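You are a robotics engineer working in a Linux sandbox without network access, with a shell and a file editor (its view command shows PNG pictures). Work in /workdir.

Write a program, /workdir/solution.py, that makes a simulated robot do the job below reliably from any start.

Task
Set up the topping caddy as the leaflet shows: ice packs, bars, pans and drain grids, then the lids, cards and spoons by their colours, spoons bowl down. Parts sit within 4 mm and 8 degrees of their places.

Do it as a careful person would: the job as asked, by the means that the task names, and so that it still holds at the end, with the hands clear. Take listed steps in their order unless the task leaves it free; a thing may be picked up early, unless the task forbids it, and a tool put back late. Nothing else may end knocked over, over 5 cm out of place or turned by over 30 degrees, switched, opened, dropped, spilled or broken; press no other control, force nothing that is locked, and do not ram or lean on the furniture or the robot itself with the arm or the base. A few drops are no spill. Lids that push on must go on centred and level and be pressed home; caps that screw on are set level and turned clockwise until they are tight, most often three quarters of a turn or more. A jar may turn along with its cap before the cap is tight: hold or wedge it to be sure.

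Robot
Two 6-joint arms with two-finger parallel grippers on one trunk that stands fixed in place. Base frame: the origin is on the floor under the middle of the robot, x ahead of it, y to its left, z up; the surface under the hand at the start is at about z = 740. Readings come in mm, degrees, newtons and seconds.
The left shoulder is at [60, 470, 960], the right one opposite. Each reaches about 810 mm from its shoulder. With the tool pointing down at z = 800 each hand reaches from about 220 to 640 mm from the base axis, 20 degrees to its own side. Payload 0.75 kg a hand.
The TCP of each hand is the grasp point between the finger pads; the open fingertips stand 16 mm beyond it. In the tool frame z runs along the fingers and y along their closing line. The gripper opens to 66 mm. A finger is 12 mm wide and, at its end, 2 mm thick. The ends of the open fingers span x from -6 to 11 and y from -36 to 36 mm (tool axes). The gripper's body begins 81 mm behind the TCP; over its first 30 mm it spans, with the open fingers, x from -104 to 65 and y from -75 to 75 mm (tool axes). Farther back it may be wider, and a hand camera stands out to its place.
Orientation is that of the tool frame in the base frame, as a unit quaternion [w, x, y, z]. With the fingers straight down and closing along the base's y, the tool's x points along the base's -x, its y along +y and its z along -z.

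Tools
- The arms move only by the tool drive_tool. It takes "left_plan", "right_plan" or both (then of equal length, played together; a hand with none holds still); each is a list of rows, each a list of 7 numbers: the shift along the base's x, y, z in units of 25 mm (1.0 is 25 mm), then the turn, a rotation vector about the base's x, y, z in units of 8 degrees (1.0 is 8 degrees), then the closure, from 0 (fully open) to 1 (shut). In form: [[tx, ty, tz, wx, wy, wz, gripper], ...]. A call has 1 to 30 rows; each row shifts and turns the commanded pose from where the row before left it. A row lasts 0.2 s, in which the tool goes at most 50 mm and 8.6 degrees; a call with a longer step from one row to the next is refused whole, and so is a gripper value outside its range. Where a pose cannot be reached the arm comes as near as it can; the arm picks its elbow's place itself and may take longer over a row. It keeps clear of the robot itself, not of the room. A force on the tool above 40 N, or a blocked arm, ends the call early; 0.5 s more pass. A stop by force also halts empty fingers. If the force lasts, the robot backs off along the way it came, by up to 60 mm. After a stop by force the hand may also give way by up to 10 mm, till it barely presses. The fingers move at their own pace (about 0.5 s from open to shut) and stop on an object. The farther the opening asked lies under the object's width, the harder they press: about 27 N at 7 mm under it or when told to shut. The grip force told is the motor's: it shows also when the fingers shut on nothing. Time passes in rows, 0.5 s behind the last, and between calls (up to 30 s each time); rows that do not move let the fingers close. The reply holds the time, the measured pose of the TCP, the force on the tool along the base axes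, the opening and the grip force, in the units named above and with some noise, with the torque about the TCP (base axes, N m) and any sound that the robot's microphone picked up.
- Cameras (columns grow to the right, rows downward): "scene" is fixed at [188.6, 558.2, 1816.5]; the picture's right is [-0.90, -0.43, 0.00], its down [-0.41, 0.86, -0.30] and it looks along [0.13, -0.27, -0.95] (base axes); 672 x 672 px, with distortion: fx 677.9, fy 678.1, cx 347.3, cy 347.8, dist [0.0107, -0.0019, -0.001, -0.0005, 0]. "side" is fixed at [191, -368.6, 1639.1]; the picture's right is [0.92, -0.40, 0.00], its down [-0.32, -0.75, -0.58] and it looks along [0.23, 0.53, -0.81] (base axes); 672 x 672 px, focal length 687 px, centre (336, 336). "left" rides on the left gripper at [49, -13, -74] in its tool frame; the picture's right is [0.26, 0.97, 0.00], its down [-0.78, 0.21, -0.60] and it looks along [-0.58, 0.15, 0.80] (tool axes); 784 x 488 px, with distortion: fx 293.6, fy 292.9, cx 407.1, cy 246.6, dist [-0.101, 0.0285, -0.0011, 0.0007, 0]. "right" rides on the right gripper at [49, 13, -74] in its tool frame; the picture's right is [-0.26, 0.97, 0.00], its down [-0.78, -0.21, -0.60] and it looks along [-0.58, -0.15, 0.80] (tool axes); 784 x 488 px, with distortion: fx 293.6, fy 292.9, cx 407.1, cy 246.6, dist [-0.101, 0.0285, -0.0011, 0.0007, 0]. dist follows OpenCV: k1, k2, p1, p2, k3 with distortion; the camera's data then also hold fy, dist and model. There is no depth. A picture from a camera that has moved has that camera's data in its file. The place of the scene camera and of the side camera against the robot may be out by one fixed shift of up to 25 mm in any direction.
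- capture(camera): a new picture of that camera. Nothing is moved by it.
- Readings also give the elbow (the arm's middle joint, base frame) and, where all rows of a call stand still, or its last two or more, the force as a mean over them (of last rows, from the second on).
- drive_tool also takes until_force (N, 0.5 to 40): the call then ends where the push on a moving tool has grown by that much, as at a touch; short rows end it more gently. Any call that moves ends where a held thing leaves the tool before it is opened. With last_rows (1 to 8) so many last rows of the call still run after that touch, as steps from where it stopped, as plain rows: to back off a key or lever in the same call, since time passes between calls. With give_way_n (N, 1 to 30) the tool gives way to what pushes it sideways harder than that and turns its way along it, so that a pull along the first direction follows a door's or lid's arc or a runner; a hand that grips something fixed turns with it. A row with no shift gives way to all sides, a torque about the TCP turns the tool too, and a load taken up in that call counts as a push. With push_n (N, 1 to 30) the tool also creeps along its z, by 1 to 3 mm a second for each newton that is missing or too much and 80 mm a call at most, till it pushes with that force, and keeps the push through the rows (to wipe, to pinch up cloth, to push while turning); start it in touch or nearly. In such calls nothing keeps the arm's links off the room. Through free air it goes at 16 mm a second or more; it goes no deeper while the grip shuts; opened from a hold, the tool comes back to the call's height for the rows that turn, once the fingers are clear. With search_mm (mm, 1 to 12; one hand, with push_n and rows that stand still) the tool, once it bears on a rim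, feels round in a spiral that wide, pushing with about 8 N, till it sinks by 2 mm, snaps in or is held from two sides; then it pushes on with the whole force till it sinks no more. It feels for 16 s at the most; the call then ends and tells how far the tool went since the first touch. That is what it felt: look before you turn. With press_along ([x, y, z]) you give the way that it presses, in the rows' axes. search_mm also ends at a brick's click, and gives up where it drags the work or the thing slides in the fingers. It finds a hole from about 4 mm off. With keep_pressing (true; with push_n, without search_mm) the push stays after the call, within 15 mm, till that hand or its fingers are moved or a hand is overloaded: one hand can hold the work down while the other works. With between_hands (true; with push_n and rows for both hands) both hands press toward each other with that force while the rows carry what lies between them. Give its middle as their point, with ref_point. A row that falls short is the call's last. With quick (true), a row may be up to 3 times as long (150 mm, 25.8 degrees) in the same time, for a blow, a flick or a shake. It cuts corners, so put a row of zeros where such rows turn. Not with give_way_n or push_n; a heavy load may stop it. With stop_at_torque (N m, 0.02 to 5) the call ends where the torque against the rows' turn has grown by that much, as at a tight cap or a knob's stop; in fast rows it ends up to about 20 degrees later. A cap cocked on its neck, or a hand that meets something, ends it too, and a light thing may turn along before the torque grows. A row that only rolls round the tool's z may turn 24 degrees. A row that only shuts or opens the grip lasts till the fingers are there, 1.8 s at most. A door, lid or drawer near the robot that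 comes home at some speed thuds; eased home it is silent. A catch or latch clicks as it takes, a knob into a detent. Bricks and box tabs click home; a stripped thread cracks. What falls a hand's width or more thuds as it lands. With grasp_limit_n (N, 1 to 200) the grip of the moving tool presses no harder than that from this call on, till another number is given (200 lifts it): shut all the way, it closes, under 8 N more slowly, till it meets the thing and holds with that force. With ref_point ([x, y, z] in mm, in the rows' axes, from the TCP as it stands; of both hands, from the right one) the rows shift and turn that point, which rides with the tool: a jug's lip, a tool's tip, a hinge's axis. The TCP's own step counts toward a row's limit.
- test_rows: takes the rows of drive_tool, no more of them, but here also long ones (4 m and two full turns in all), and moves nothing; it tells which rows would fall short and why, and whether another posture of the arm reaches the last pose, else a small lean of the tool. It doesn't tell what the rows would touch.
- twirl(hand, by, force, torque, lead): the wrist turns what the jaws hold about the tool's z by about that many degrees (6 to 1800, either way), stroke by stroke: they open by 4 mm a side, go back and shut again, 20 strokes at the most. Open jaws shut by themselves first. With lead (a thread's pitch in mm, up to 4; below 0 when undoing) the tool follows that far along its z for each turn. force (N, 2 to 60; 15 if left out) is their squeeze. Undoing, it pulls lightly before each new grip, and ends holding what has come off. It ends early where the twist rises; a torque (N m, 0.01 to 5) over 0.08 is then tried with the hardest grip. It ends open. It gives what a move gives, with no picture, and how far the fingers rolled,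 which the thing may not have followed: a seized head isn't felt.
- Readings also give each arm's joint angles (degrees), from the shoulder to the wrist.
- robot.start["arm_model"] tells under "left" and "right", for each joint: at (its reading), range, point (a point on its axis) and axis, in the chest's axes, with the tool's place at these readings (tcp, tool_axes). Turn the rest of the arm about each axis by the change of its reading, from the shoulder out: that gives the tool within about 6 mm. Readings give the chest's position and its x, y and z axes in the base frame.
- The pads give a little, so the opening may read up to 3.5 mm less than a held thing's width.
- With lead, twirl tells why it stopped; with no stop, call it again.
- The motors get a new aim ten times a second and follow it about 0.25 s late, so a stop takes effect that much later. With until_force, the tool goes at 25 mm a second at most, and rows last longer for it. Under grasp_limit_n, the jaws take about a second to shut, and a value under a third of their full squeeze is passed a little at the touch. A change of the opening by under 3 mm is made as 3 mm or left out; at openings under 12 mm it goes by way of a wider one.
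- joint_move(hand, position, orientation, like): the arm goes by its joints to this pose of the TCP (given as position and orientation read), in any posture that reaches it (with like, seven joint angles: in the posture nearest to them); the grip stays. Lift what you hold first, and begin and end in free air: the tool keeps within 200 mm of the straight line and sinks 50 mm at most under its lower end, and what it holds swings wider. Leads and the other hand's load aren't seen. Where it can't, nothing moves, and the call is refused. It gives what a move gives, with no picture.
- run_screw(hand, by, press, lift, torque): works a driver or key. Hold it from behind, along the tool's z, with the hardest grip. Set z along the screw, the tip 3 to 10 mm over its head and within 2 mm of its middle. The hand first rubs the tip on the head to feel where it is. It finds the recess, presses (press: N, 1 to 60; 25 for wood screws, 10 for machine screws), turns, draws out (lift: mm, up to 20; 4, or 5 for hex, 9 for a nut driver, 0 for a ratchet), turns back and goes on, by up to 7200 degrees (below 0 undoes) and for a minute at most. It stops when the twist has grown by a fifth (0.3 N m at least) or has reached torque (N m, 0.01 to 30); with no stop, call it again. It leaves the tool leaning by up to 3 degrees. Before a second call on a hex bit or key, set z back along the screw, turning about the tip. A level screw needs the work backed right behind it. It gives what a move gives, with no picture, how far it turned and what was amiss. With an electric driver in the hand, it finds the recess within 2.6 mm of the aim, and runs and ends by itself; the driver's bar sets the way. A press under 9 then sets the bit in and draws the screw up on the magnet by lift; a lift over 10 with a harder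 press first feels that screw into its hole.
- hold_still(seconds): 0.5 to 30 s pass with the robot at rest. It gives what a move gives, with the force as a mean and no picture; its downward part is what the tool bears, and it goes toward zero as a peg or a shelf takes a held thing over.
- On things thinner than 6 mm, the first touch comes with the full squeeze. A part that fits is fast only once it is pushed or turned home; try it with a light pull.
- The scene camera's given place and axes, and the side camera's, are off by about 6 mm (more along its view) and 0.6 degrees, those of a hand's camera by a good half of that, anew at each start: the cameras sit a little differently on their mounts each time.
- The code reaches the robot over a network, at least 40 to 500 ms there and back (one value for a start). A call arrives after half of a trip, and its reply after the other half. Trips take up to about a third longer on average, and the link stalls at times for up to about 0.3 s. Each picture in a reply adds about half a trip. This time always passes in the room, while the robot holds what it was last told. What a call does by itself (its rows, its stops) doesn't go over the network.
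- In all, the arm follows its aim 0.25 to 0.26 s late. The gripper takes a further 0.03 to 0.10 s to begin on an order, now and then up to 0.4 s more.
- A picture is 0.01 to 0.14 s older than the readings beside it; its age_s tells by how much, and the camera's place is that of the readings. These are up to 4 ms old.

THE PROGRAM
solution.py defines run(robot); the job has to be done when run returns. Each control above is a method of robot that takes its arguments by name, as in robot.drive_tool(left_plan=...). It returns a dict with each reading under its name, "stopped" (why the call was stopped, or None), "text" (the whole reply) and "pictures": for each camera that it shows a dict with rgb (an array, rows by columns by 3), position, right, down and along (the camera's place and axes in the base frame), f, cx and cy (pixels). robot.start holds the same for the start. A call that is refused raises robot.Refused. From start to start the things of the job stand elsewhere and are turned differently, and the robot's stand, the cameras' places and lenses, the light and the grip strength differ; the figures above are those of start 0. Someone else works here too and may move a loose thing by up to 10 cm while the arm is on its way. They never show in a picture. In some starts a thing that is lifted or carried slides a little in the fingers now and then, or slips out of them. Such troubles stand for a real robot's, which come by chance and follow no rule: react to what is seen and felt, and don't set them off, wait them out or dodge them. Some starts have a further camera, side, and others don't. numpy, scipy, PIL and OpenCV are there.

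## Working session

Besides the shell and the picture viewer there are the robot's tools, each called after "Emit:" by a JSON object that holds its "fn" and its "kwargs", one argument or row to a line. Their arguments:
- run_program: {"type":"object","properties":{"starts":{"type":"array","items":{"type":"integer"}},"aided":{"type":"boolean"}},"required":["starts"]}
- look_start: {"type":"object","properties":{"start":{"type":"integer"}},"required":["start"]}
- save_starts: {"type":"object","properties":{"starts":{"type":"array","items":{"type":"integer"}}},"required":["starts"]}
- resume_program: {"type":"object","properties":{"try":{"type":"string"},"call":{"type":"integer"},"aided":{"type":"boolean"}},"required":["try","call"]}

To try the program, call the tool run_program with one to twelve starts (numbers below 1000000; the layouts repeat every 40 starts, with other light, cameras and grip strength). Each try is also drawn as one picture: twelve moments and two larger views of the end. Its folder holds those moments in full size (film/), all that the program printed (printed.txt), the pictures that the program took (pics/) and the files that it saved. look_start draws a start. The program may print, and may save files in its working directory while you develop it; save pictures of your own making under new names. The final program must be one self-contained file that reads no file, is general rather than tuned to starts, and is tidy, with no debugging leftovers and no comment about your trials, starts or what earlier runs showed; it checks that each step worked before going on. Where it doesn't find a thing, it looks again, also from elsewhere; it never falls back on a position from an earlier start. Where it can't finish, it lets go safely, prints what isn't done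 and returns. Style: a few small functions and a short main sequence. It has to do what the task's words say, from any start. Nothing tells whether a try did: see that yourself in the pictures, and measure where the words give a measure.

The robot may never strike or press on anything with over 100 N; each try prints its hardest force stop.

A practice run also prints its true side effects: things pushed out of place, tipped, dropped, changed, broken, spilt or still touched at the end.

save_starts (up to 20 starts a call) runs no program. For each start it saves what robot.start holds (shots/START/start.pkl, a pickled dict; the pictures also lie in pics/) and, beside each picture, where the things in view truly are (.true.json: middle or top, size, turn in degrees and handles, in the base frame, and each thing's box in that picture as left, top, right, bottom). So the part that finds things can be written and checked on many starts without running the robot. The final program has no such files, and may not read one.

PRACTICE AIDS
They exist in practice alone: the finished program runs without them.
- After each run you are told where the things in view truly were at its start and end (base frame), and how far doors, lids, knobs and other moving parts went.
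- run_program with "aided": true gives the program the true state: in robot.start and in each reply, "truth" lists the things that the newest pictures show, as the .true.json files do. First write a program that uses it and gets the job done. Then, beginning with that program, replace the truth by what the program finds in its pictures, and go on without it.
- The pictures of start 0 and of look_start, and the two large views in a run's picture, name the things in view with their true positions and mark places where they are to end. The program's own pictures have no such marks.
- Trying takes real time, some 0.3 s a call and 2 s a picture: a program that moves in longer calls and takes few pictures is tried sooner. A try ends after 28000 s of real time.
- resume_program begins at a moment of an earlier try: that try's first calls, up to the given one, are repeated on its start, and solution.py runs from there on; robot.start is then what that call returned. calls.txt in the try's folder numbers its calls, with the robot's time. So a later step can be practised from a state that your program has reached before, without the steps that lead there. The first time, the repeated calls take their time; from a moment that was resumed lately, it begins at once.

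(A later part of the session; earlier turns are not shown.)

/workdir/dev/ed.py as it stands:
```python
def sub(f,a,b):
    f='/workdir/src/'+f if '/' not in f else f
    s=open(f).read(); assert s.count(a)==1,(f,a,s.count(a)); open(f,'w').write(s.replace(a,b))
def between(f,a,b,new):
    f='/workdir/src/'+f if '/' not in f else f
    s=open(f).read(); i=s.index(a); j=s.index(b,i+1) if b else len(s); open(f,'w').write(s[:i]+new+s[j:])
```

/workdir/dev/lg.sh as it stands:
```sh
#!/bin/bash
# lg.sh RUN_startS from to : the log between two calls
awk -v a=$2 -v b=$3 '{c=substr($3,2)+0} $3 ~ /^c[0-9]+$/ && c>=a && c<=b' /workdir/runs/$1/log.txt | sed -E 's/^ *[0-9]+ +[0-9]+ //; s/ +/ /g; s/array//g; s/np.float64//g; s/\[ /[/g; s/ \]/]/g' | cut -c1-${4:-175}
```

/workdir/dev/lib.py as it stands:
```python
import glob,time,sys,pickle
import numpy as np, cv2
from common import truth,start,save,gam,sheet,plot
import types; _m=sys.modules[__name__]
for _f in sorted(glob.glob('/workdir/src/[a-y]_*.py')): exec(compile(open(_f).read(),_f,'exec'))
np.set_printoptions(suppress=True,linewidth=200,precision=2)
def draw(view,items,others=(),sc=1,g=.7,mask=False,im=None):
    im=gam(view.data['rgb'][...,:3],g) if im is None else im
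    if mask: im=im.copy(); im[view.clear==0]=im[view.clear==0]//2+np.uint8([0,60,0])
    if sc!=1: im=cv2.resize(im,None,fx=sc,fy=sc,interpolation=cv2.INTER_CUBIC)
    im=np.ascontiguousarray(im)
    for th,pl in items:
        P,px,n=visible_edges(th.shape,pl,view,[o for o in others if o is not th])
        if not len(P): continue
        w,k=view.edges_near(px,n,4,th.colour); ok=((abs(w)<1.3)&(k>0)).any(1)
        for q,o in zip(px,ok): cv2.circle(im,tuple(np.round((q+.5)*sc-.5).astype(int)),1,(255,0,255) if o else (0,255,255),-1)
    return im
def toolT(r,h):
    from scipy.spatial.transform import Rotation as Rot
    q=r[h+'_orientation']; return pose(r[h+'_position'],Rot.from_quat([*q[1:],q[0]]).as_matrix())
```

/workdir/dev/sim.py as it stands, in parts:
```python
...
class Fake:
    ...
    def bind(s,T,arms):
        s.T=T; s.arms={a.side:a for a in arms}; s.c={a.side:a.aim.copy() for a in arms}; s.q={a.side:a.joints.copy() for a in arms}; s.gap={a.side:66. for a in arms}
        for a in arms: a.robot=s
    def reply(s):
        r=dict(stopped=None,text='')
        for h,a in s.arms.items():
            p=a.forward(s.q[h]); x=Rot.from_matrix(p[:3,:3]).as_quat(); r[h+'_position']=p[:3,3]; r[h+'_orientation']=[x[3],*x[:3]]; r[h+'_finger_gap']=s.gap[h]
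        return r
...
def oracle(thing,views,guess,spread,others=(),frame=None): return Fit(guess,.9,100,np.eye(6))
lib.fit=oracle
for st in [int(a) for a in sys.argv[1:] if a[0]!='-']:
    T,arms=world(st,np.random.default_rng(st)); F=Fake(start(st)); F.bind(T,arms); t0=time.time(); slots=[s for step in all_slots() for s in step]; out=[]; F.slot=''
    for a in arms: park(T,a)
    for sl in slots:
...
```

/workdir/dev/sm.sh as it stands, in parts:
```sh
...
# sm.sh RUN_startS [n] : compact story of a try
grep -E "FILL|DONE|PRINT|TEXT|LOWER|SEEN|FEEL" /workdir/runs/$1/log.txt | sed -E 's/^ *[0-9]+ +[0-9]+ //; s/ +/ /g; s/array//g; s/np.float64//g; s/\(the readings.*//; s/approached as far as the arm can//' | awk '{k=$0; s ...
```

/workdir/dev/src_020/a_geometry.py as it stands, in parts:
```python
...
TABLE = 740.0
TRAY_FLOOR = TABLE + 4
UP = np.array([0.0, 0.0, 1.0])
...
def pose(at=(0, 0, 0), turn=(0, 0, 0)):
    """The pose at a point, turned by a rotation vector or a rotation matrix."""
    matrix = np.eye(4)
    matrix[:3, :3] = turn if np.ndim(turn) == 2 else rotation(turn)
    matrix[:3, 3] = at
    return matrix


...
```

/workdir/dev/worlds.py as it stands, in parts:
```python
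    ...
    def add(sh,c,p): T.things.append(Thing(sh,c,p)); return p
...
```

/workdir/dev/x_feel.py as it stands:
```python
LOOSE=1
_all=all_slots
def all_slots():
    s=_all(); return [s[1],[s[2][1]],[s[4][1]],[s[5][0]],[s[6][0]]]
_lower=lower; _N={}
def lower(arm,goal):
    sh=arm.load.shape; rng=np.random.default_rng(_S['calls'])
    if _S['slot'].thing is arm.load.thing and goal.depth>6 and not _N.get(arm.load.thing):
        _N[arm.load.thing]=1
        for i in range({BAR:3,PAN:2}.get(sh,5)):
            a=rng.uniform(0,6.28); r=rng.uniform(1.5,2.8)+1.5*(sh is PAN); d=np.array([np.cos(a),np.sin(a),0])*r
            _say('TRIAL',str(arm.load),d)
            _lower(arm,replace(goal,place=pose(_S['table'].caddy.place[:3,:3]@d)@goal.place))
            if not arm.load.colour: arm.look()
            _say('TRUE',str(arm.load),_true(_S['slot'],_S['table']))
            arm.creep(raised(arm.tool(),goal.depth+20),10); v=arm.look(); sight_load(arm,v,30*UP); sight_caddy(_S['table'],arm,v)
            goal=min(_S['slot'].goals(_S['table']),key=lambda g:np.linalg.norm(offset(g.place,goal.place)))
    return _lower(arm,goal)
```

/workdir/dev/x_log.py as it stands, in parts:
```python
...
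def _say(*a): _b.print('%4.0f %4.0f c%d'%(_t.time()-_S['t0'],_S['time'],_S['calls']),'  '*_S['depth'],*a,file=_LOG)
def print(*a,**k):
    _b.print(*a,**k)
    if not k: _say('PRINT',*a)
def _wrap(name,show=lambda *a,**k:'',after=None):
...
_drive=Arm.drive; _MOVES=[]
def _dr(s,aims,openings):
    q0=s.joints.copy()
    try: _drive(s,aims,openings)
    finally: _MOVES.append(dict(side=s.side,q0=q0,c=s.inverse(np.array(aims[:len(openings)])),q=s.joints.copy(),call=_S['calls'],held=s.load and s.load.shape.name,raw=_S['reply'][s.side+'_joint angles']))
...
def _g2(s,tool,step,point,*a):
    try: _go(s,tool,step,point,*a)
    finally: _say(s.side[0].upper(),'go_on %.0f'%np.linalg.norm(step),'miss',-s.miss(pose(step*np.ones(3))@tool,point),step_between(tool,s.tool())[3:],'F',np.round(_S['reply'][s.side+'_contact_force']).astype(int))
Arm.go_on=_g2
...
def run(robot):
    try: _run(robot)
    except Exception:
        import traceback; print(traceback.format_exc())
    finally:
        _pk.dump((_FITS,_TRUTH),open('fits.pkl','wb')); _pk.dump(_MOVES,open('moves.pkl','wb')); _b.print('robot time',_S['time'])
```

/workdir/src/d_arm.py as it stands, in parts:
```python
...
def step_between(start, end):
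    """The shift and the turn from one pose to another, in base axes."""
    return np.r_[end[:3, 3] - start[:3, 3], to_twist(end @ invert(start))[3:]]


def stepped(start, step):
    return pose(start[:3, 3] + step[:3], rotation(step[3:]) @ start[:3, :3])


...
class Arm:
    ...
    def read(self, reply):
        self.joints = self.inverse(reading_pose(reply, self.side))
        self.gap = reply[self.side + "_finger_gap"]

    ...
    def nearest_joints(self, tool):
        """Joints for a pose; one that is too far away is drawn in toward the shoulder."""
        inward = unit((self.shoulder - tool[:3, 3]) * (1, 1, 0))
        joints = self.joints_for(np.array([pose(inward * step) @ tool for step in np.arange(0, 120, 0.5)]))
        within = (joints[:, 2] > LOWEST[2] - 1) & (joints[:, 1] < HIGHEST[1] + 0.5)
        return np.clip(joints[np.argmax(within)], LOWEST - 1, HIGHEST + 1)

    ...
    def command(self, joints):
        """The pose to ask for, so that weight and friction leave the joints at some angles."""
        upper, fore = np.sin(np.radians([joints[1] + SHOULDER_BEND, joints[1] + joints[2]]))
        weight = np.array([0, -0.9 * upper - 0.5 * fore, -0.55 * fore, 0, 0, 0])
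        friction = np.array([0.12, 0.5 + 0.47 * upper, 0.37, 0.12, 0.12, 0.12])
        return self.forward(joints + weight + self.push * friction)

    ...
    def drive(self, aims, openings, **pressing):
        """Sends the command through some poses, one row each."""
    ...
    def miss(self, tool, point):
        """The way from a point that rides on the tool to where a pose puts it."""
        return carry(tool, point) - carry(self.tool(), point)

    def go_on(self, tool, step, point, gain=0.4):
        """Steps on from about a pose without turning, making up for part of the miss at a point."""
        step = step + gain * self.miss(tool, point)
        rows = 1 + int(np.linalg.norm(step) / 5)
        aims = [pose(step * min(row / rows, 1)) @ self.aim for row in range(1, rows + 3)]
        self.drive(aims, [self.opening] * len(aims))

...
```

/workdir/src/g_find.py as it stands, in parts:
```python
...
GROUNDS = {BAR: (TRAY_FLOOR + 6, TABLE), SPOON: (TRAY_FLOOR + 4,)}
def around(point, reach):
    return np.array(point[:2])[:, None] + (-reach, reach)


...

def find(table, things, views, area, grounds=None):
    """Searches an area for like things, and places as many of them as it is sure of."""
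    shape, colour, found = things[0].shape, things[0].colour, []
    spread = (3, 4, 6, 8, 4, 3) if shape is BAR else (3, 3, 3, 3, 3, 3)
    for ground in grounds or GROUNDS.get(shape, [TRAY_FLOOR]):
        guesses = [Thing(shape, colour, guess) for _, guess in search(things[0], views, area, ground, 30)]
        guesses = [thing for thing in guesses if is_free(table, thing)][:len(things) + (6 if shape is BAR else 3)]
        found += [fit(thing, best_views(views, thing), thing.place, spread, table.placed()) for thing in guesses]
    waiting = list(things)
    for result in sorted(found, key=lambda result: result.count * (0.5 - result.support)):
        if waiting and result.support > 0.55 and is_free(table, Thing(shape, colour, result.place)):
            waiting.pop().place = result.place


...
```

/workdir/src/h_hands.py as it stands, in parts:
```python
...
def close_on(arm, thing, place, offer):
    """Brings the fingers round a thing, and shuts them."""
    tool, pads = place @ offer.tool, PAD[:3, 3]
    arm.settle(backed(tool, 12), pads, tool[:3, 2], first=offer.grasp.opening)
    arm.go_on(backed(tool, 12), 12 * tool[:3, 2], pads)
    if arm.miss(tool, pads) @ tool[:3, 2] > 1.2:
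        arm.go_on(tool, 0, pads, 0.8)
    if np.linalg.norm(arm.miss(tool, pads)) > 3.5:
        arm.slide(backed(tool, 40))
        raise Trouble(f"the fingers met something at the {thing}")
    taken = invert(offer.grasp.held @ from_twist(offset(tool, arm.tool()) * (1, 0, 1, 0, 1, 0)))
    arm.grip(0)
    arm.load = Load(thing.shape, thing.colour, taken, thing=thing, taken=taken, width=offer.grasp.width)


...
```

Emit:
{"fn": "run_program", "kwargs": {
  "starts": [0,1,2,5,6,11],
  "aided": true
}}

```text
start 0: the program ran to its end; ended at 221 s after 89 calls; force stops 0; side effects: caddy bar is still touched; picture: runs/021_start0/film.png
truly, at the start (base frame, mm): topping caddy middle [416.0, 248.0, 775.0], turned -22.0 degrees; ice pack middle [512.0, 42.0, 754.0], turned -93.0 degrees; pan bar middle [362.0, -138.0, 756.0], turned -90.0 degrees; ice pack middle [512.0, -36.0, 754.0], turned -87.0 degrees; pan bar middle [362.0, -174.0, 756.0], turned -90.0 degrees; topping pan middle [352.0, 660.0, 769.0], turned -90.0 degrees; drain grid middle [357.0, 44.0, 758.0], turned -90.0 degrees; yellow pan lid middle [493.0, 566.0, 758.0], turned -90.0 degrees; cheese card middle [584.0, 479.0, 764.0], turned -90.0 degrees; yellow topping spoon middle [530.0, -134.0, 753.0], turned 90.0 degrees; topping pan middle [352.0, 566.0, 769.0], turned -90.0 degrees; drain grid middle [357.0, -22.0, 758.0], turned -90.0 degrees; green pan lid middle [494.0, 472.0, 758.0], turned -90.0 degrees; chives card middle [583.0, 655.0, 764.0], turned -90.0 degrees; green topping spoon middle [530.0, -172.0, 753.0], turned 90.0 degrees; topping pan middle [353.0, 472.0, 769.0], turned -90.0 degrees
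truly, at the end (base frame, mm): topping caddy middle [416.0, 248.0, 775.0], turned -22.0 degrees; ice pack middle [512.0, 42.0, 754.0], turned -93.0 degrees; pan bar middle [388.0, 269.0, 816.0], turned -22.0 degrees; ice pack middle [512.0, -36.0, 754.0], turned -87.0 degrees; pan bar middle [362.0, -174.0, 756.0], turned -90.0 degrees; topping pan middle [352.0, 660.0, 769.0], turned -90.0 degrees; drain grid middle [357.0, 45.0, 758.0], turned -90.0 degrees; yellow pan lid middle [493.0, 566.0, 758.0], turned -90.0 degrees; cheese card middle [584.0, 479.0, 764.0], turned -90.0 degrees; yellow topping spoon middle [530.0, -134.0, 753.0], turned 90.0 degrees; topping pan middle [352.0, 566.0, 769.0], turned -90.0 degrees; drain grid middle [357.0, -21.0, 758.0], turned -90.0 degrees; green pan lid middle [494.0, 472.0, 758.0], turned -90.0 degrees; chives card middle [583.0, 655.0, 764.0], turned -90.0 degrees; green topping spoon middle [530.0, -172.0, 753.0], turned 90.0 degrees; topping pan middle [353.0, 472.0, 769.0], turned -90.0 degrees
Traceback (most recent call last):
  File "solution.py", line 1845, in run
    try: _run(robot)
         ~~~~^^^^^^^
  File "solution.py", line 1736, in run
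    fill(table, arms, slot)
    ~~~~^^^^^^^^^^^^^^^^^^^
  File "solution.py", line 1833, in fill
    try: _fill(table,arms,slot); _say('DONE',str(slot.thing),slot.error(table),'true',_true(slot,table))
         ~~~~~^^^^^^^^^^^^^^^^^
  File "solution.py", line 1717, in fill
    advance(table, arms, slot)
    ~~~~~~~^^^^^^^^^^^^^^^^^^^
  File "solution.py", line 1707, in advance
    seat(table, slot, offer)
    ~~~~^^^^^^^^^^^^^^^^^^^^
  File "solution.py", line 1754, in g
    try: r=f(*a,**k)
           ~^^^^^^^^
  File "solution.py", line 1649, in seat
    if not lower(arm, goal):
           ~~~~~^^^^^^^^^^^
  File "solution.py", line 1865, in lower
    _lower(arm,replace(goal,place=pose(_S['table'].caddy.place[:3,:3]@d)@goal.place))
    ~~~~~~^^^^^^^^^^^^^^^^^^^^^^^^^^^^^^^^^^^^^^^^^^^^^^^^^^^^^^^^^^^^^^^^^^^^^^^^^^^
  File "solution.py", line 1754, in g
    try: r=f(*a,**k)
           ~^^^^^^^^
  File "solution.py", line 1631, in lower
    arm.feel(-goal.way)
    ~~~~~~~~^^^^^^^^^^^
  File "solution.py", line 1806, in _fe
    try: _feel(s,way)
         ~~~~~^^^^^^^
  File "solution.py", line 809, in feel
    self.drive([self.aim] * 2, [self.opening] * 2, push_n=6, search_mm=4, press_along=list(map(float, way)))
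    ~~~~~~~~~~^^^^^^^^^^^^^^^^^^^^^^^^^^^^^^^^^^^^^^^^^^^^^^^^^^^^^^^^^^^^^^^^^^^^^^^^^^^^^^^^^^^^^^^^^^^^^^
TypeError: _dr() got an unexpected keyword argument 'push_n'

robot time 221.4
calls 89 real 152 s, in robot 93 s, cpu 32 s alarm True

start 1: the program ran to its end; ended at 192 s after 75 calls; force stops 0; side effects: none; picture: runs/021_start1/film.png
truly, at the start (base frame, mm): topping caddy middle [461.0, 166.0, 775.0], turned 180.0 degrees; ice pack middle [520.0, -74.0, 754.0], turned -93.0 degrees; pan bar middle [369.0, -254.0, 756.0], turned -90.0 degrees; ice pack middle [520.0, -152.0, 754.0], turned -87.0 degrees; pan bar middle [369.0, -290.0, 756.0], turned -90.0 degrees; topping pan middle [358.0, 559.0, 769.0], turned -90.0 degrees; drain grid middle [365.0, -72.0, 758.0], turned -90.0 degrees; yellow pan lid middle [499.0, 465.0, 758.0], turned -90.0 degrees; cheese card middle [589.0, 377.0, 764.0], turned -90.0 degrees; yellow topping spoon middle [537.0, -250.0, 753.0], turned 90.0 degrees; topping pan middle [358.0, 465.0, 769.0], turned -90.0 degrees; drain grid middle [365.0, -138.0, 758.0], turned -90.0 degrees; green pan lid middle [499.0, 371.0, 758.0], turned -90.0 degrees; chives card middle [589.0, 553.0, 764.0], turned -90.0 degrees; green topping spoon middle [537.0, -288.0, 753.0], turned 90.0 degrees; topping pan middle [358.0, 371.0, 769.0], turned -90.0 degrees
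truly, at the end (base frame, mm): topping caddy middle [461.0, 166.0, 775.0], turned 180.0 degrees; ice pack middle [520.0, -74.0, 754.0], turned -93.0 degrees; pan bar middle [438.0, -110.0, 750.0], turned -177.0 degrees; ice pack middle [520.0, -152.0, 754.0], turned -87.0 degrees; pan bar middle [369.0, -290.0, 756.0], turned -90.0 degrees; topping pan middle [358.0, 559.0, 769.0], turned -90.0 degrees; drain grid middle [365.0, -71.0, 758.0], turned -90.0 degrees; yellow pan lid middle [499.0, 465.0, 758.0], turned -90.0 degrees; cheese card middle [589.0, 377.0, 764.0], turned -90.0 degrees; yellow topping spoon middle [537.0, -250.0, 753.0], turned 90.0 degrees; topping pan middle [358.0, 465.0, 769.0], turned -90.0 degrees; drain grid middle [364.0, -138.0, 758.0], turned -90.0 degrees; green pan lid middle [499.0, 371.0, 758.0], turned -90.0 degrees; chives card middle [589.0, 553.0, 764.0], turned -90.0 degrees; green topping spoon middle [537.0, -288.0, 753.0], turned 90.0 degrees; topping pan middle [358.0, 371.0, 769.0], turned -90.0 degrees
the bar slipped out of the right hand
Traceback (most recent call last):
  File "solution.py", line 1845, in run
    try: _run(robot)
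         ~~~~^^^^^^^
  File "solution.py", line 1736, in run
    fill(table, arms, slot)
    ~~~~^^^^^^^^^^^^^^^^^^^
  File "solution.py", line 1833, in fill
    try: _fill(table,arms,slot); _say('DONE',str(slot.thing),slot.error(table),'true',_true(slot,table))
         ~~~~~^^^^^^^^^^^^^^^^^
  File "solution.py", line 1717, in fill
    advance(table, arms, slot)
    ~~~~~~~^^^^^^^^^^^^^^^^^^^
  File "solution.py", line 1699, in advance
    return seek(table, arms, thing)
  File "solution.py", line 1754, in g
    try: r=f(*a,**k)
           ~^^^^^^^^
  File "solution.py", line 1495, in seek
    find(table, [thing], look_over(table, arm, np.r_[spot[:2], TABLE]), around(spot, 180),
    ~~~~^^^^^^^^^^^^^^^^^^^^^^^^^^^^^^^^^^^^^^^^^^^^^^^^^^^^^^^^^^^^^^^^^^^^^^^^^^^^^^^^^^
  File "solution.py", line 1329, in find
    for ground in grounds or GROUNDS.get(shape, [TRAY_FLOOR]):
                  ^^^^^^^^^^^^^^^^^^^^^^^^^^^^^^^^^^^^^^^^^^^
ValueError: The truth value of an array with more than one element is ambiguous. Use a.any() or a.all()

robot time 191.5
calls 75 real 131 s, in robot 80 s, cpu 31 s alarm True

start 2: the program ran to its end; ended at 277 s after 111 calls; force stops 0; side effects: caddy bar is still touched; picture: runs/021_start2/film.png
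truly, at the start (base frame, mm): topping caddy middle [465.0, 78.0, 775.0], turned -164.0 degrees; ice pack middle [562.0, -139.0, 754.0], turned -91.0 degrees; pan bar middle [420.0, -325.0, 756.0], turned -88.0 degrees; ice pack middle [565.0, -217.0, 754.0], turned -85.0 degrees; pan bar middle [421.0, -361.0, 756.0], turned -88.0 degrees; topping pan middle [408.0, 459.0, 769.0], turned -90.0 degrees; drain grid middle [407.0, -143.0, 758.0], turned -88.0 degrees; yellow pan lid middle [549.0, 365.0, 758.0], turned -90.0 degrees; cheese card middle [639.0, 277.0, 764.0], turned -90.0 degrees; yellow topping spoon middle [587.0, -314.0, 753.0], turned 92.0 degrees; topping pan middle [408.0, 365.0, 769.0], turned -90.0 degrees; drain grid middle [410.0, -209.0, 758.0], turned -88.0 degrees; green pan lid middle [549.0, 271.0, 758.0], turned -90.0 degrees; chives card middle [639.0, 453.0, 764.0], turned -90.0 degrees; green topping spoon middle [588.0, -352.0, 753.0], turned 92.0 degrees; topping pan middle [408.0, 271.0, 769.0], turned -90.0 degrees
truly, at the end (base frame, mm): topping caddy middle [465.0, 78.0, 775.0], turned -164.0 degrees; ice pack middle [562.0, -139.0, 754.0], turned -91.0 degrees; pan bar middle [507.0, 78.0, 817.0], turned -164.0 degrees; ice pack middle [565.0, -217.0, 754.0], turned -85.0 degrees; pan bar middle [421.0, -361.0, 756.0], turned -88.0 degrees; topping pan middle [408.0, 459.0, 769.0], turned -90.0 degrees; drain grid middle [407.0, -143.0, 758.0], turned -88.0 degrees; yellow pan lid middle [549.0, 365.0, 758.0], turned -90.0 degrees; cheese card middle [639.0, 277.0, 764.0], turned -90.0 degrees; yellow topping spoon middle [587.0, -314.0, 753.0], turned 92.0 degrees; topping pan middle [408.0, 365.0, 769.0], turned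 -90.0 degrees; drain grid middle [410.0, -209.0, 758.0], turned -88.0 degrees; green pan lid middle [549.0, 271.0, 758.0], turned -90.0 degrees; chives card middle [639.0, 453.0, 764.0], turned -90.0 degrees; green topping spoon middle [588.0, -352.0, 753.0], turned 92.0 degrees; topping pan middle [408.0, 271.0, 769.0], turned -90.0 degrees
Traceback (most recent call last):
  File "solution.py", line 1845, in run
    try: _run(robot)
         ~~~~^^^^^^^
  File "solution.py", line 1736, in run
    fill(table, arms, slot)
    ~~~~^^^^^^^^^^^^^^^^^^^
  File "solution.py", line 1833, in fill
    try: _fill(table,arms,slot); _say('DONE',str(slot.thing),slot.error(table),'true',_true(slot,table))
         ~~~~~^^^^^^^^^^^^^^^^^
  File "solution.py", line 1717, in fill
    advance(table, arms, slot)
    ~~~~~~~^^^^^^^^^^^^^^^^^^^
  File "solution.py", line 1707, in advance
    seat(table, slot, offer)
    ~~~~^^^^^^^^^^^^^^^^^^^^
  File "solution.py", line 1754, in g
    try: r=f(*a,**k)
           ~^^^^^^^^
  File "solution.py", line 1649, in seat
    if not lower(arm, goal):
           ~~~~~^^^^^^^^^^^
  File "solution.py", line 1865, in lower
    _lower(arm,replace(goal,place=pose(_S['table'].caddy.place[:3,:3]@d)@goal.place))
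    ~~~~~~^^^^^^^^^^^^^^^^^^^^^^^^^^^^^^^^^^^^^^^^^^^^^^^^^^^^^^^^^^^^^^^^^^^^^^^^^^^
  File "solution.py", line 1754, in g
    try: r=f(*a,**k)
           ~^^^^^^^^
  File "solution.py", line 1631, in lower
    arm.feel(-goal.way)
    ~~~~~~~~^^^^^^^^^^^
  File "solution.py", line 1806, in _fe
    try: _feel(s,way)
         ~~~~~^^^^^^^
  File "solution.py", line 809, in feel
    self.drive([self.aim] * 2, [self.opening] * 2, push_n=6, search_mm=4, press_along=list(map(float, way)))
    ~~~~~~~~~~^^^^^^^^^^^^^^^^^^^^^^^^^^^^^^^^^^^^^^^^^^^^^^^^^^^^^^^^^^^^^^^^^^^^^^^^^^^^^^^^^^^^^^^^^^^^^^
TypeError: _dr() got an unexpected keyword argument 'push_n'

robot time 276.8
calls 111 real 174 s, in robot 116 s, cpu 32 s alarm True

start 5: the program ran to its end; ended at 307 s after 113 calls; force stops 0; side effects: caddy bar is still touched; picture: runs/021_start5/film.png
truly, at the start (base frame, mm): topping caddy middle [507.0, 225.0, 775.0], turned -85.0 degrees; ice pack middle [570.0, -3.0, 754.0], turned -96.0 degrees; pan bar middle [411.0, -174.0, 756.0], turned -93.0 degrees; ice pack middle [566.0, -81.0, 754.0], turned -90.0 degrees; pan bar middle [409.0, -210.0, 756.0], turned -93.0 degrees; topping pan middle [408.0, 609.0, 769.0], turned -90.0 degrees; drain grid middle [416.0, 8.0, 758.0], turned -93.0 degrees; yellow pan lid middle [549.0, 515.0, 758.0], turned -90.0 degrees; cheese card middle [639.0, 427.0, 764.0], turned -90.0 degrees; yellow topping spoon middle [578.0, -180.0, 753.0], turned 87.0 degrees; topping pan middle [408.0, 515.0, 769.0], turned -90.0 degrees; drain grid middle [412.0, -58.0, 758.0], turned -93.0 degrees; green pan lid middle [549.0, 421.0, 758.0], turned -90.0 degrees; chives card middle [639.0, 603.0, 764.0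], turned -90.0 degrees; green topping spoon middle [576.0, -218.0, 753.0], turned 87.0 degrees; topping pan middle [408.0, 421.0, 769.0], turned -90.0 degrees
truly, at the end (base frame, mm): topping caddy middle [507.0, 225.0, 775.0], turned -85.0 degrees; ice pack middle [570.0, -3.0, 754.0], turned -96.0 degrees; pan bar middle [512.0, 265.0, 820.0], turned -83.0 degrees; ice pack middle [566.0, -81.0, 754.0], turned -90.0 degrees; pan bar middle [409.0, -210.0, 756.0], turned -93.0 degrees; topping pan middle [408.0, 609.0, 769.0], turned -90.0 degrees; drain grid middle [416.0, 7.0, 758.0], turned -93.0 degrees; yellow pan lid middle [549.0, 515.0, 758.0], turned -90.0 degrees; cheese card middle [639.0, 427.0, 764.0], turned -90.0 degrees; yellow topping spoon middle [578.0, -180.0, 753.0], turned 87.0 degrees; topping pan middle [408.0, 515.0, 769.0], turned -90.0 degrees; drain grid middle [412.0, -58.0, 758.0], turned -93.0 degrees; green pan lid middle [549.0, 421.0, 758.0], turned -90.0 degrees; chives card middle [639.0, 603.0, 764.0], turned -90.0 degrees; green topping spoon middle [576.0, -218.0, 753.0], turned 87.0 degrees; topping pan middle [408.0, 421.0, 769.0], turned -90.0 degrees
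Traceback (most recent call last):
  File "solution.py", line 1845, in run
    try: _run(robot)
         ~~~~^^^^^^^
  File "solution.py", line 1736, in run
    fill(table, arms, slot)
    ~~~~^^^^^^^^^^^^^^^^^^^
  File "solution.py", line 1833, in fill
    try: _fill(table,arms,slot); _say('DONE',str(slot.thing),slot.error(table),'true',_true(slot,table))
         ~~~~~^^^^^^^^^^^^^^^^^
  File "solution.py", line 1717, in fill
    advance(table, arms, slot)
    ~~~~~~~^^^^^^^^^^^^^^^^^^^
  File "solution.py", line 1707, in advance
    seat(table, slot, offer)
    ~~~~^^^^^^^^^^^^^^^^^^^^
  File "solution.py", line 1754, in g
    try: r=f(*a,**k)
           ~^^^^^^^^
  File "solution.py", line 1649, in seat
    if not lower(arm, goal):
           ~~~~~^^^^^^^^^^^
  File "solution.py", line 1865, in lower
    _lower(arm,replace(goal,place=pose(_S['table'].caddy.place[:3,:3]@d)@goal.place))
    ~~~~~~^^^^^^^^^^^^^^^^^^^^^^^^^^^^^^^^^^^^^^^^^^^^^^^^^^^^^^^^^^^^^^^^^^^^^^^^^^^
  File "solution.py", line 1754, in g
    try: r=f(*a,**k)
           ~^^^^^^^^
  File "solution.py", line 1631, in lower
    arm.feel(-goal.way)
    ~~~~~~~~^^^^^^^^^^^
  File "solution.py", line 1806, in _fe
    try: _feel(s,way)
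         ~~~~~^^^^^^^
  File "solution.py", line 809, in feel
    self.drive([self.aim] * 2, [self.opening] * 2, push_n=6, search_mm=4, press_along=list(map(float, way)))
    ~~~~~~~~~~^^^^^^^^^^^^^^^^^^^^^^^^^^^^^^^^^^^^^^^^^^^^^^^^^^^^^^^^^^^^^^^^^^^^^^^^^^^^^^^^^^^^^^^^^^^^^^
TypeError: _dr() got an unexpected keyword argument 'push_n'

robot time 306.4
calls 113 real 172 s, in robot 122 s, cpu 33 s alarm True

start 6: the program ran to its end; ended at 225 s after 92 calls; force stops 0; side effects: caddy bar is still touched; picture: runs/021_start6/film.png
truly, at the start (base frame, mm): topping caddy middle [468.0, 129.0, 775.0], turned 83.0 degrees; ice pack middle [580.0, -107.0, 754.0], turned -93.0 degrees; pan bar middle [429.0, -286.0, 756.0], turned -90.0 degrees; ice pack middle [580.0, -185.0, 754.0], turned -87.0 degrees; pan bar middle [429.0, -322.0, 756.0], turned -90.0 degrees; topping pan middle [408.0, 509.0, 769.0], turned -90.0 degrees; drain grid middle [425.0, -104.0, 758.0], turned -90.0 degrees; yellow pan lid middle [549.0, 415.0, 758.0], turned -90.0 degrees; cheese card middle [639.0, 327.0, 764.0], turned -90.0 degrees; yellow topping spoon middle [597.0, -283.0, 753.0], turned 90.0 degrees; topping pan middle [408.0, 415.0, 769.0], turned -90.0 degrees; drain grid middle [425.0, -170.0, 758.0], turned -90.0 degrees; green pan lid middle [549.0, 321.0, 758.0], turned -90.0 degrees; chives card middle [639.0, 503.0, 764.0], turned -90.0 degrees; green topping spoon middle [596.0, -321.0, 753.0], turned 90.0 degrees; topping pan middle [408.0, 321.0, 769.0], turned -90.0 degrees
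truly, at the end (base frame, mm): topping caddy middle [468.0, 129.0, 775.0], turned 83.0 degrees; ice pack middle [580.0, -107.0, 754.0], turned -93.0 degrees; pan bar middle [457.0, 88.0, 816.0], turned -97.0 degrees; ice pack middle [580.0, -185.0, 754.0], turned -87.0 degrees; pan bar middle [429.0, -322.0, 756.0], turned -90.0 degrees; topping pan middle [408.0, 509.0, 769.0], turned -90.0 degrees; drain grid middle [425.0, -104.0, 758.0], turned -90.0 degrees; yellow pan lid middle [549.0, 415.0, 758.0], turned -90.0 degrees; cheese card middle [639.0, 327.0, 764.0], turned -90.0 degrees; yellow topping spoon middle [597.0, -283.0, 753.0], turned 90.0 degrees; topping pan middle [408.0, 415.0, 769.0], turned -90.0 degrees; drain grid middle [425.0, -170.0, 758.0], turned -90.0 degrees; green pan lid middle [549.0, 321.0, 758.0], turned -90.0 degrees; chives card middle [639.0, 503.0, 764.0], turned -90.0 degrees; green topping spoon middle [596.0, -321.0, 753.0], turned 90.0 degrees; topping pan middle [408.0, 321.0, 769.0], turned -90.0 degrees
Traceback (most recent call last):
  File "solution.py", line 1845, in run
    try: _run(robot)
         ~~~~^^^^^^^
  File "solution.py", line 1736, in run
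    fill(table, arms, slot)
    ~~~~^^^^^^^^^^^^^^^^^^^
  File "solution.py", line 1833, in fill
    try: _fill(table,arms,slot); _say('DONE',str(slot.thing),slot.error(table),'true',_true(slot,table))
         ~~~~~^^^^^^^^^^^^^^^^^
  File "solution.py", line 1717, in fill
    advance(table, arms, slot)
    ~~~~~~~^^^^^^^^^^^^^^^^^^^
  File "solution.py", line 1707, in advance
    seat(table, slot, offer)
    ~~~~^^^^^^^^^^^^^^^^^^^^
  File "solution.py", line 1754, in g
    try: r=f(*a,**k)
           ~^^^^^^^^
  File "solution.py", line 1649, in seat
    if not lower(arm, goal):
           ~~~~~^^^^^^^^^^^
  File "solution.py", line 1865, in lower
    _lower(arm,replace(goal,place=pose(_S['table'].caddy.place[:3,:3]@d)@goal.place))
    ~~~~~~^^^^^^^^^^^^^^^^^^^^^^^^^^^^^^^^^^^^^^^^^^^^^^^^^^^^^^^^^^^^^^^^^^^^^^^^^^^
  File "solution.py", line 1754, in g
    try: r=f(*a,**k)
           ~^^^^^^^^
  File "solution.py", line 1631, in lower
    arm.feel(-goal.way)
    ~~~~~~~~^^^^^^^^^^^
  File "solution.py", line 1806, in _fe
    try: _feel(s,way)
         ~~~~~^^^^^^^
  File "solution.py", line 809, in feel
    self.drive([self.aim] * 2, [self.opening] * 2, push_n=6, search_mm=4, press_along=list(map(float, way)))
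    ~~~~~~~~~~^^^^^^^^^^^^^^^^^^^^^^^^^^^^^^^^^^^^^^^^^^^^^^^^^^^^^^^^^^^^^^^^^^^^^^^^^^^^^^^^^^^^^^^^^^^^^^
TypeError: _dr() got an unexpected keyword argument 'push_n'

robot time 225.3
calls 92 real 136 s, in robot 91 s, cpu 31 s alarm True

start 11: the program ran to its end; ended at 239 s after 98 calls; force stops 0; side effects: caddy bar is still touched; picture: runs/021_start11/film.png
truly, at the start (base frame, mm): topping caddy middle [465.0, 162.0, 775.0], turned -101.0 degrees; ice pack middle [527.0, -64.0, 754.0], turned -94.0 degrees; pan bar middle [373.0, -240.0, 756.0], turned -91.0 degrees; ice pack middle [525.0, -142.0, 754.0], turned -88.0 degrees; pan bar middle [372.0, -276.0, 756.0], turned -91.0 degrees; topping pan middle [358.0, 559.0, 769.0], turned -90.0 degrees; drain grid middle [372.0, -58.0, 758.0], turned -91.0 degrees; yellow pan lid middle [499.0, 465.0, 758.0], turned -90.0 degrees; cheese card middle [589.0, 377.0, 764.0], turned -90.0 degrees; yellow topping spoon middle [541.0, -240.0, 753.0], turned 89.0 degrees; topping pan middle [358.0, 465.0, 769.0], turned -90.0 degrees; drain grid middle [371.0, -124.0, 758.0], turned -91.0 degrees; green pan lid middle [499.0, 371.0, 758.0], turned -90.0 degrees; chives card middle [589.0, 553.0, 764.0], turned -90.0 degrees; green topping spoon middle [540.0, -278.0, 753.0], turned 89.0 degrees; topping pan middle [358.0, 371.0, 769.0], turned -90.0 degrees
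truly, at the end (base frame, mm): topping caddy middle [465.0, 162.0, 775.0], turned -101.0 degrees; ice pack middle [527.0, -64.0, 754.0], turned -94.0 degrees; pan bar middle [482.0, 196.0, 816.0], turned 79.0 degrees; ice pack middle [525.0, -142.0, 754.0], turned -88.0 degrees; pan bar middle [372.0, -276.0, 756.0], turned -91.0 degrees; topping pan middle [358.0, 559.0, 769.0], turned -90.0 degrees; drain grid middle [372.0, -58.0, 758.0], turned -91.0 degrees; yellow pan lid middle [499.0, 465.0, 758.0], turned -90.0 degrees; cheese card middle [589.0, 377.0, 764.0], turned -90.0 degrees; yellow topping spoon middle [541.0, -240.0, 753.0], turned 89.0 degrees; topping pan middle [358.0, 465.0, 769.0], turned -90.0 degrees; drain grid middle [371.0, -124.0, 758.0], turned -91.0 degrees; green pan lid middle [499.0, 371.0, 758.0], turned -90.0 degrees; chives card middle [589.0, 553.0, 764.0], turned -90.0 degrees; green topping spoon middle [540.0, -278.0, 753.0], turned 89.0 degrees; topping pan middle [358.0, 371.0, 769.0], turned -90.0 degrees
Traceback (most recent call last):
  File "solution.py", line 1845, in run
    try: _run(robot)
         ~~~~^^^^^^^
  File "solution.py", line 1736, in run
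    fill(table, arms, slot)
    ~~~~^^^^^^^^^^^^^^^^^^^
  File "solution.py", line 1833, in fill
    try: _fill(table,arms,slot); _say('DONE',str(slot.thing),slot.error(table),'true',_true(slot,table))
         ~~~~~^^^^^^^^^^^^^^^^^
  File "solution.py", line 1717, in fill
    advance(table, arms, slot)
    ~~~~~~~^^^^^^^^^^^^^^^^^^^
  File "solution.py", line 1707, in advance
    seat(table, slot, offer)
    ~~~~^^^^^^^^^^^^^^^^^^^^
  File "solution.py", line 1754, in g
    try: r=f(*a,**k)
           ~^^^^^^^^
  File "solution.py", line 1649, in seat
    if not lower(arm, goal):
           ~~~~~^^^^^^^^^^^
  File "solution.py", line 1865, in lower
    _lower(arm,replace(goal,place=pose(_S['table'].caddy.place[:3,:3]@d)@goal.place))
    ~~~~~~^^^^^^^^^^^^^^^^^^^^^^^^^^^^^^^^^^^^^^^^^^^^^^^^^^^^^^^^^^^^^^^^^^^^^^^^^^^
  File "solution.py", line 1754, in g
    try: r=f(*a,**k)
           ~^^^^^^^^
  File "solution.py", line 1631, in lower
    arm.feel(-goal.way)
    ~~~~~~~~^^^^^^^^^^^
  File "solution.py", line 1806, in _fe
    try: _feel(s,way)
         ~~~~~^^^^^^^
  File "solution.py", line 809, in feel
    self.drive([self.aim] * 2, [self.opening] * 2, push_n=6, search_mm=4, press_along=list(map(float, way)))
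    ~~~~~~~~~~^^^^^^^^^^^^^^^^^^^^^^^^^^^^^^^^^^^^^^^^^^^^^^^^^^^^^^^^^^^^^^^^^^^^^^^^^^^^^^^^^^^^^^^^^^^^^^
TypeError: _dr() got an unexpected keyword argument 'push_n'

robot time 238.6
calls 98 real 161 s, in robot 101 s, cpu 35 s alarm True
```

```bash
cd /workdir; grep -E "FILL|TRIAL|FEEL|TRUE|LOWER|PRINT|DONE" runs/021_start1/log.txt | sed -E 's/^ *[0-9]+ +[0-9]+ //; s/ +/ /g; s/array//g; s/np.float64//g' | cut -c1-290 | head -70
```

```text
c51 FILL bar -38
c63 PRINT the bar slipped out of the right hand
c75 PRINT Traceback (most recent call last):
 try: _fill(table,arms,slot); _say('DONE',str(slot.thing),slot.error(table),'true',_true(slot,table))
c75 PRINT calls 75 real 131 s, in robot 80 s, cpu 31 s alarm True
```

```bash
cd /workdir; bash dev/lg.sh 021_start1 57 63 150 | tail -11; python - <<'E'
import sys; sys.path.insert(0,'dev')
from ed import *
sub('dev/x_log.py','def _dr(s,aims,openings):','def _dr(s,aims,openings,**k):')
sub('dev/x_log.py','try: _drive(s,aims,openings)','try: _drive(s,aims,openings,**k)')
sub('dev/x_log.py',"""    _b.print(*a,**k)
    if not k: _say('PRINT',*a)""","""    if 'GIVE UP' in a[:1] or 'CRASH' in a[:1] or k: _b.print(*a,**k)
    if not k: _say('PRINT',*a)""")
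sub('dev/x_log.py',"import traceback; print(traceback.format_exc())","import traceback; _say(traceback.format_exc()); print('CRASH',traceback.format_exc().splitlines()[-1])")
sub('dev/x_log.py',"; _b.print('robot time',_S['time'])","")
sub('g_find.py','for ground in grounds or GROUNDS.get(shape, [TRAY_FLOOR]):','for ground in np.add.outer(steps, GROUNDS.get(shape, [TRAY_FLOOR])).ravel():')
sub('g_find.py','def find(table, things, views, area, grounds=None):','def find(table, things, views, area, steps=(0,)):')
sub('g_find.py',"""around(spot, 180),
             TABLE + np.array([4, 0, 12]) + GROUNDS.get(thing.shape, [TRAY_FLOOR])[0] - TRAY_FLOOR)""","around(spot, 180), (0, -5, 8))")
sub('dev/sim.py',"r=dict(stopped=None,text='')","r=dict(stopped=None,text='',time_s=s.n)")
sub('dev/sim.py',"r[h+'_finger_gap']=s.gap[h]","r[h+'_finger_gap']=s.gap[h]; r[h+'_contact_force']=[0,0,0]; r[h+'_finger_force']=0; r[h+'_joint angles']=[0]*7")
sub('dev/sim.py',"lib.fit=oracle\n","lib.fit=oracle\nfor f in [a[2:] for a in sys.argv if a[:2]=='-x']: exec(compile(open(f).read(),f,'exec'),lib.__dict__)\nfill,all_slots=lib.fill,lib.all_slots\n")
sub('dev/sim.py',"F.bind(T,arms);","F.bind(T,arms); getattr(lib,'_S',{}).update(table=T,arms=arms);")
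E
cd dev; timeout 300 python sim.py 1 -xx_log.py -xx_feel.py 2>&1 | tail -5;  grep -n "yellow spoon" log.txt | grep -E "LOWER" | head -3; tail -42 log.txt | grep -E "go_on|settle" | cut -c1-150 | head
```

```text
c60 R grip 0 gap 11.1 force 21.0 moved [0. 0.5 0.2 -0.2 0. 0.1]
c61 R creep [346.9 -253.1 799.] d 30 miss [0.6 -0.1 0.8] [-0.4 0. 0.1] q [35 23 113 4 48 40] gap 11.1 F [0 0 -4]
c62 fit#157 bar pic [62] sup 0.82 n 107 [0.6 0. 0. 0.1 -1.4 -0.1]
c62 fit#158 bar pic [62] sup 0.77 n 104 [1. -0.2 -0.7 0.1 -0.8 -0.4]
c62 plan 
c62 -> ('put down', 'right', (1.2), ([361.8, 12.9, 753. , 0. , 0. , -165.]), 'hold', ([-0. , 14.4, 19.4, -124.1, -123.9, -7.1]))
c62 put_down 
c63 TEXT stopped in row 16 (right hand): the held thing left the tool; the commanded pose is now the measured one
c63 R follow [365.6 -1. 799.4] d 253 miss [16.2 -44.6 65.8] [0.5 -0.8 -21.] q [53 46 55 -1 82 -24] gap 0.0 F [-4 -4 -1]
c63 PRINT the bar slipped out of the right hand
c63 seek 
GIVE UP the yellow spoon is not in its place
1 53 54 36 42 48 186 calls 421 pics 139 rows 3062 20s {}
623:  18  266 c357     -> ('LOWER', 'yellow spoon', np.False_, np.float64(22.5), 'true', None)
642:  18  274 c368     -> ('LOWER', 'yellow spoon', np.False_, np.float64(32.3), 'true', None)
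661:  18  282 c379     -> ('LOWER', 'yellow spoon', np.False_, np.float64(33.2), 'true', None)
  20  402 c536      L settle [534.8  81.8 939.5] d 16 miss [0.5 1.1 1.2] [ 0.  -0.1  0.2] q [-44  47  41  18  76 -46] gap 3.0 F [0 0 0]
  20  403 c537      L go_on 3 miss [-0.1  0.3  0.2] [ 0.  -0.1  0.2] F [0 0 0]
  20  404 c538      L go_on 2 miss [-0.1  0.2  0.2] [ 0.  -0.1  0.2] F [0 0 0]
  20  405 c539      L go_on 8 miss [-0.2  0.5  0.1] [ 0.  -0.1  0.3] F [0 0 0]
  20  406 c541      L go_on 12 miss [-0.3  1.   0.6] [ 0.  -0.1  0.5] F [0 0 0]
  20  407 c542      L go_on 12 miss [-0.   1.1  3. ] [-0.1 -0.3  0.7] F [0 0 0]
  20  408 c543      L go_on 12 miss [0.5 1.  5.8] [-0.3 -0.6  0.8] F [0 0 0]
  20  412 c549      L settle [534.8  81.8 939.5] d 16 miss [0.5 1.1 1.2] [ 0.  -0.1  0.2] q [-44  47  41  18  76 -46] gap 3.0 F [0 0 0]
  20  413 c550      L go_on 3 miss [-0.1  0.3  0.2] [ 0.  -0.1  0.2] F [0 0 0]
  20  414 c551      L go_on 2 miss [-0.1  0.2  0.2] [ 0.  -0.1  0.2] F [0 0 0]
```

```bash
cd /workdir/dev; sed -i "s/step_between(tool,s.tool())\[3:\],'F'/step_between(tool,s.tool())[3:],'q',s.joints.round(1),'F'/" x_log.py; timeout 300 python sim.py 1 -xx_log.py -xx_feel.py >/dev/null 2>&1; tail -42 log.txt | grep -E "go_on|settle" | cut -c1-150 | head -7
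```

```text
  20  402 c536      L settle [534.8  81.8 939.5] d 16 miss [0.5 1.1 1.2] [ 0.  -0.1  0.2] q [-44  47  41  18  76 -46] gap 3.0 F [0 0 0]
  20  403 c537      L go_on 3 miss [-0.1  0.3  0.2] [ 0.  -0.1  0.2] q [-43.9  47.   41.8  18.1  75.4 -46.4] F [0 0 0]
  20  404 c538      L go_on 2 miss [-0.1  0.2  0.2] [ 0.  -0.1  0.2] q [-43.8  46.7  42.5  18.1  74.9 -46.4] F [0 0 0]
  20  405 c539      L go_on 8 miss [-0.2  0.5  0.1] [ 0.  -0.1  0.3] q [-43.8  46.6  44.1  18.3  73.5 -46.9] F [0 0 0]
  20  406 c541      L go_on 12 miss [-0.3  1.   0.6] [ 0.  -0.1  0.5] q [-43.8  46.6  46.3  18.5  71.3 -47.7] F [0 0 0]
  20  407 c542      L go_on 12 miss [-0.   1.1  3. ] [-0.1 -0.3  0.7] q [-43.8  46.6  48.2  18.7  69.3 -48.4] F [0 0 0]
  20  408 c543      L go_on 12 miss [0.5 1.  5.8] [-0.3 -0.6  0.8] q [-43.8  46.6  50.1  19.   67.2 -49.2] F [0 0 0]
```

```bash
cd /workdir; python - <<'E'
import sys; sys.path.insert(0,'dev')
from ed import *
between('d_arm.py','        step = step + gain * self.miss','        self.drive(aims, [self','''        before, onward = self.command(self.joints), self.nearest_joints(pose(step) @ tool) - self.joints
        self.push = np.where(abs(onward) > 0.35, np.sign(onward), self.push)
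        start = stepped(self.aim, step_between(before, self.command(self.joints)))
        step = step + gain * self.miss(tool, point)
        rows = 1 + int(np.linalg.norm(step) / 5)
        aims = [pose(step * min(row / rows, 1)) @ start for row in range(1, rows + 3)]
''')
sub('h_hands.py','arm.go_on(tool, 0, pads, 0.8)','arm.go_on(tool, np.zeros(3), pads, 0.8)')
E
cd dev; timeout 300 python sim.py 1 -xx_log.py -xx_feel.py 2>&1 | tail -3; cd ..; python dev/build.py x_log.py x_feel.py x_guard.py x_lim.py
```

```text
1 53 54 36 42 48 86 calls 321 pics 108 rows 2473 19s {}
1907 lines
```

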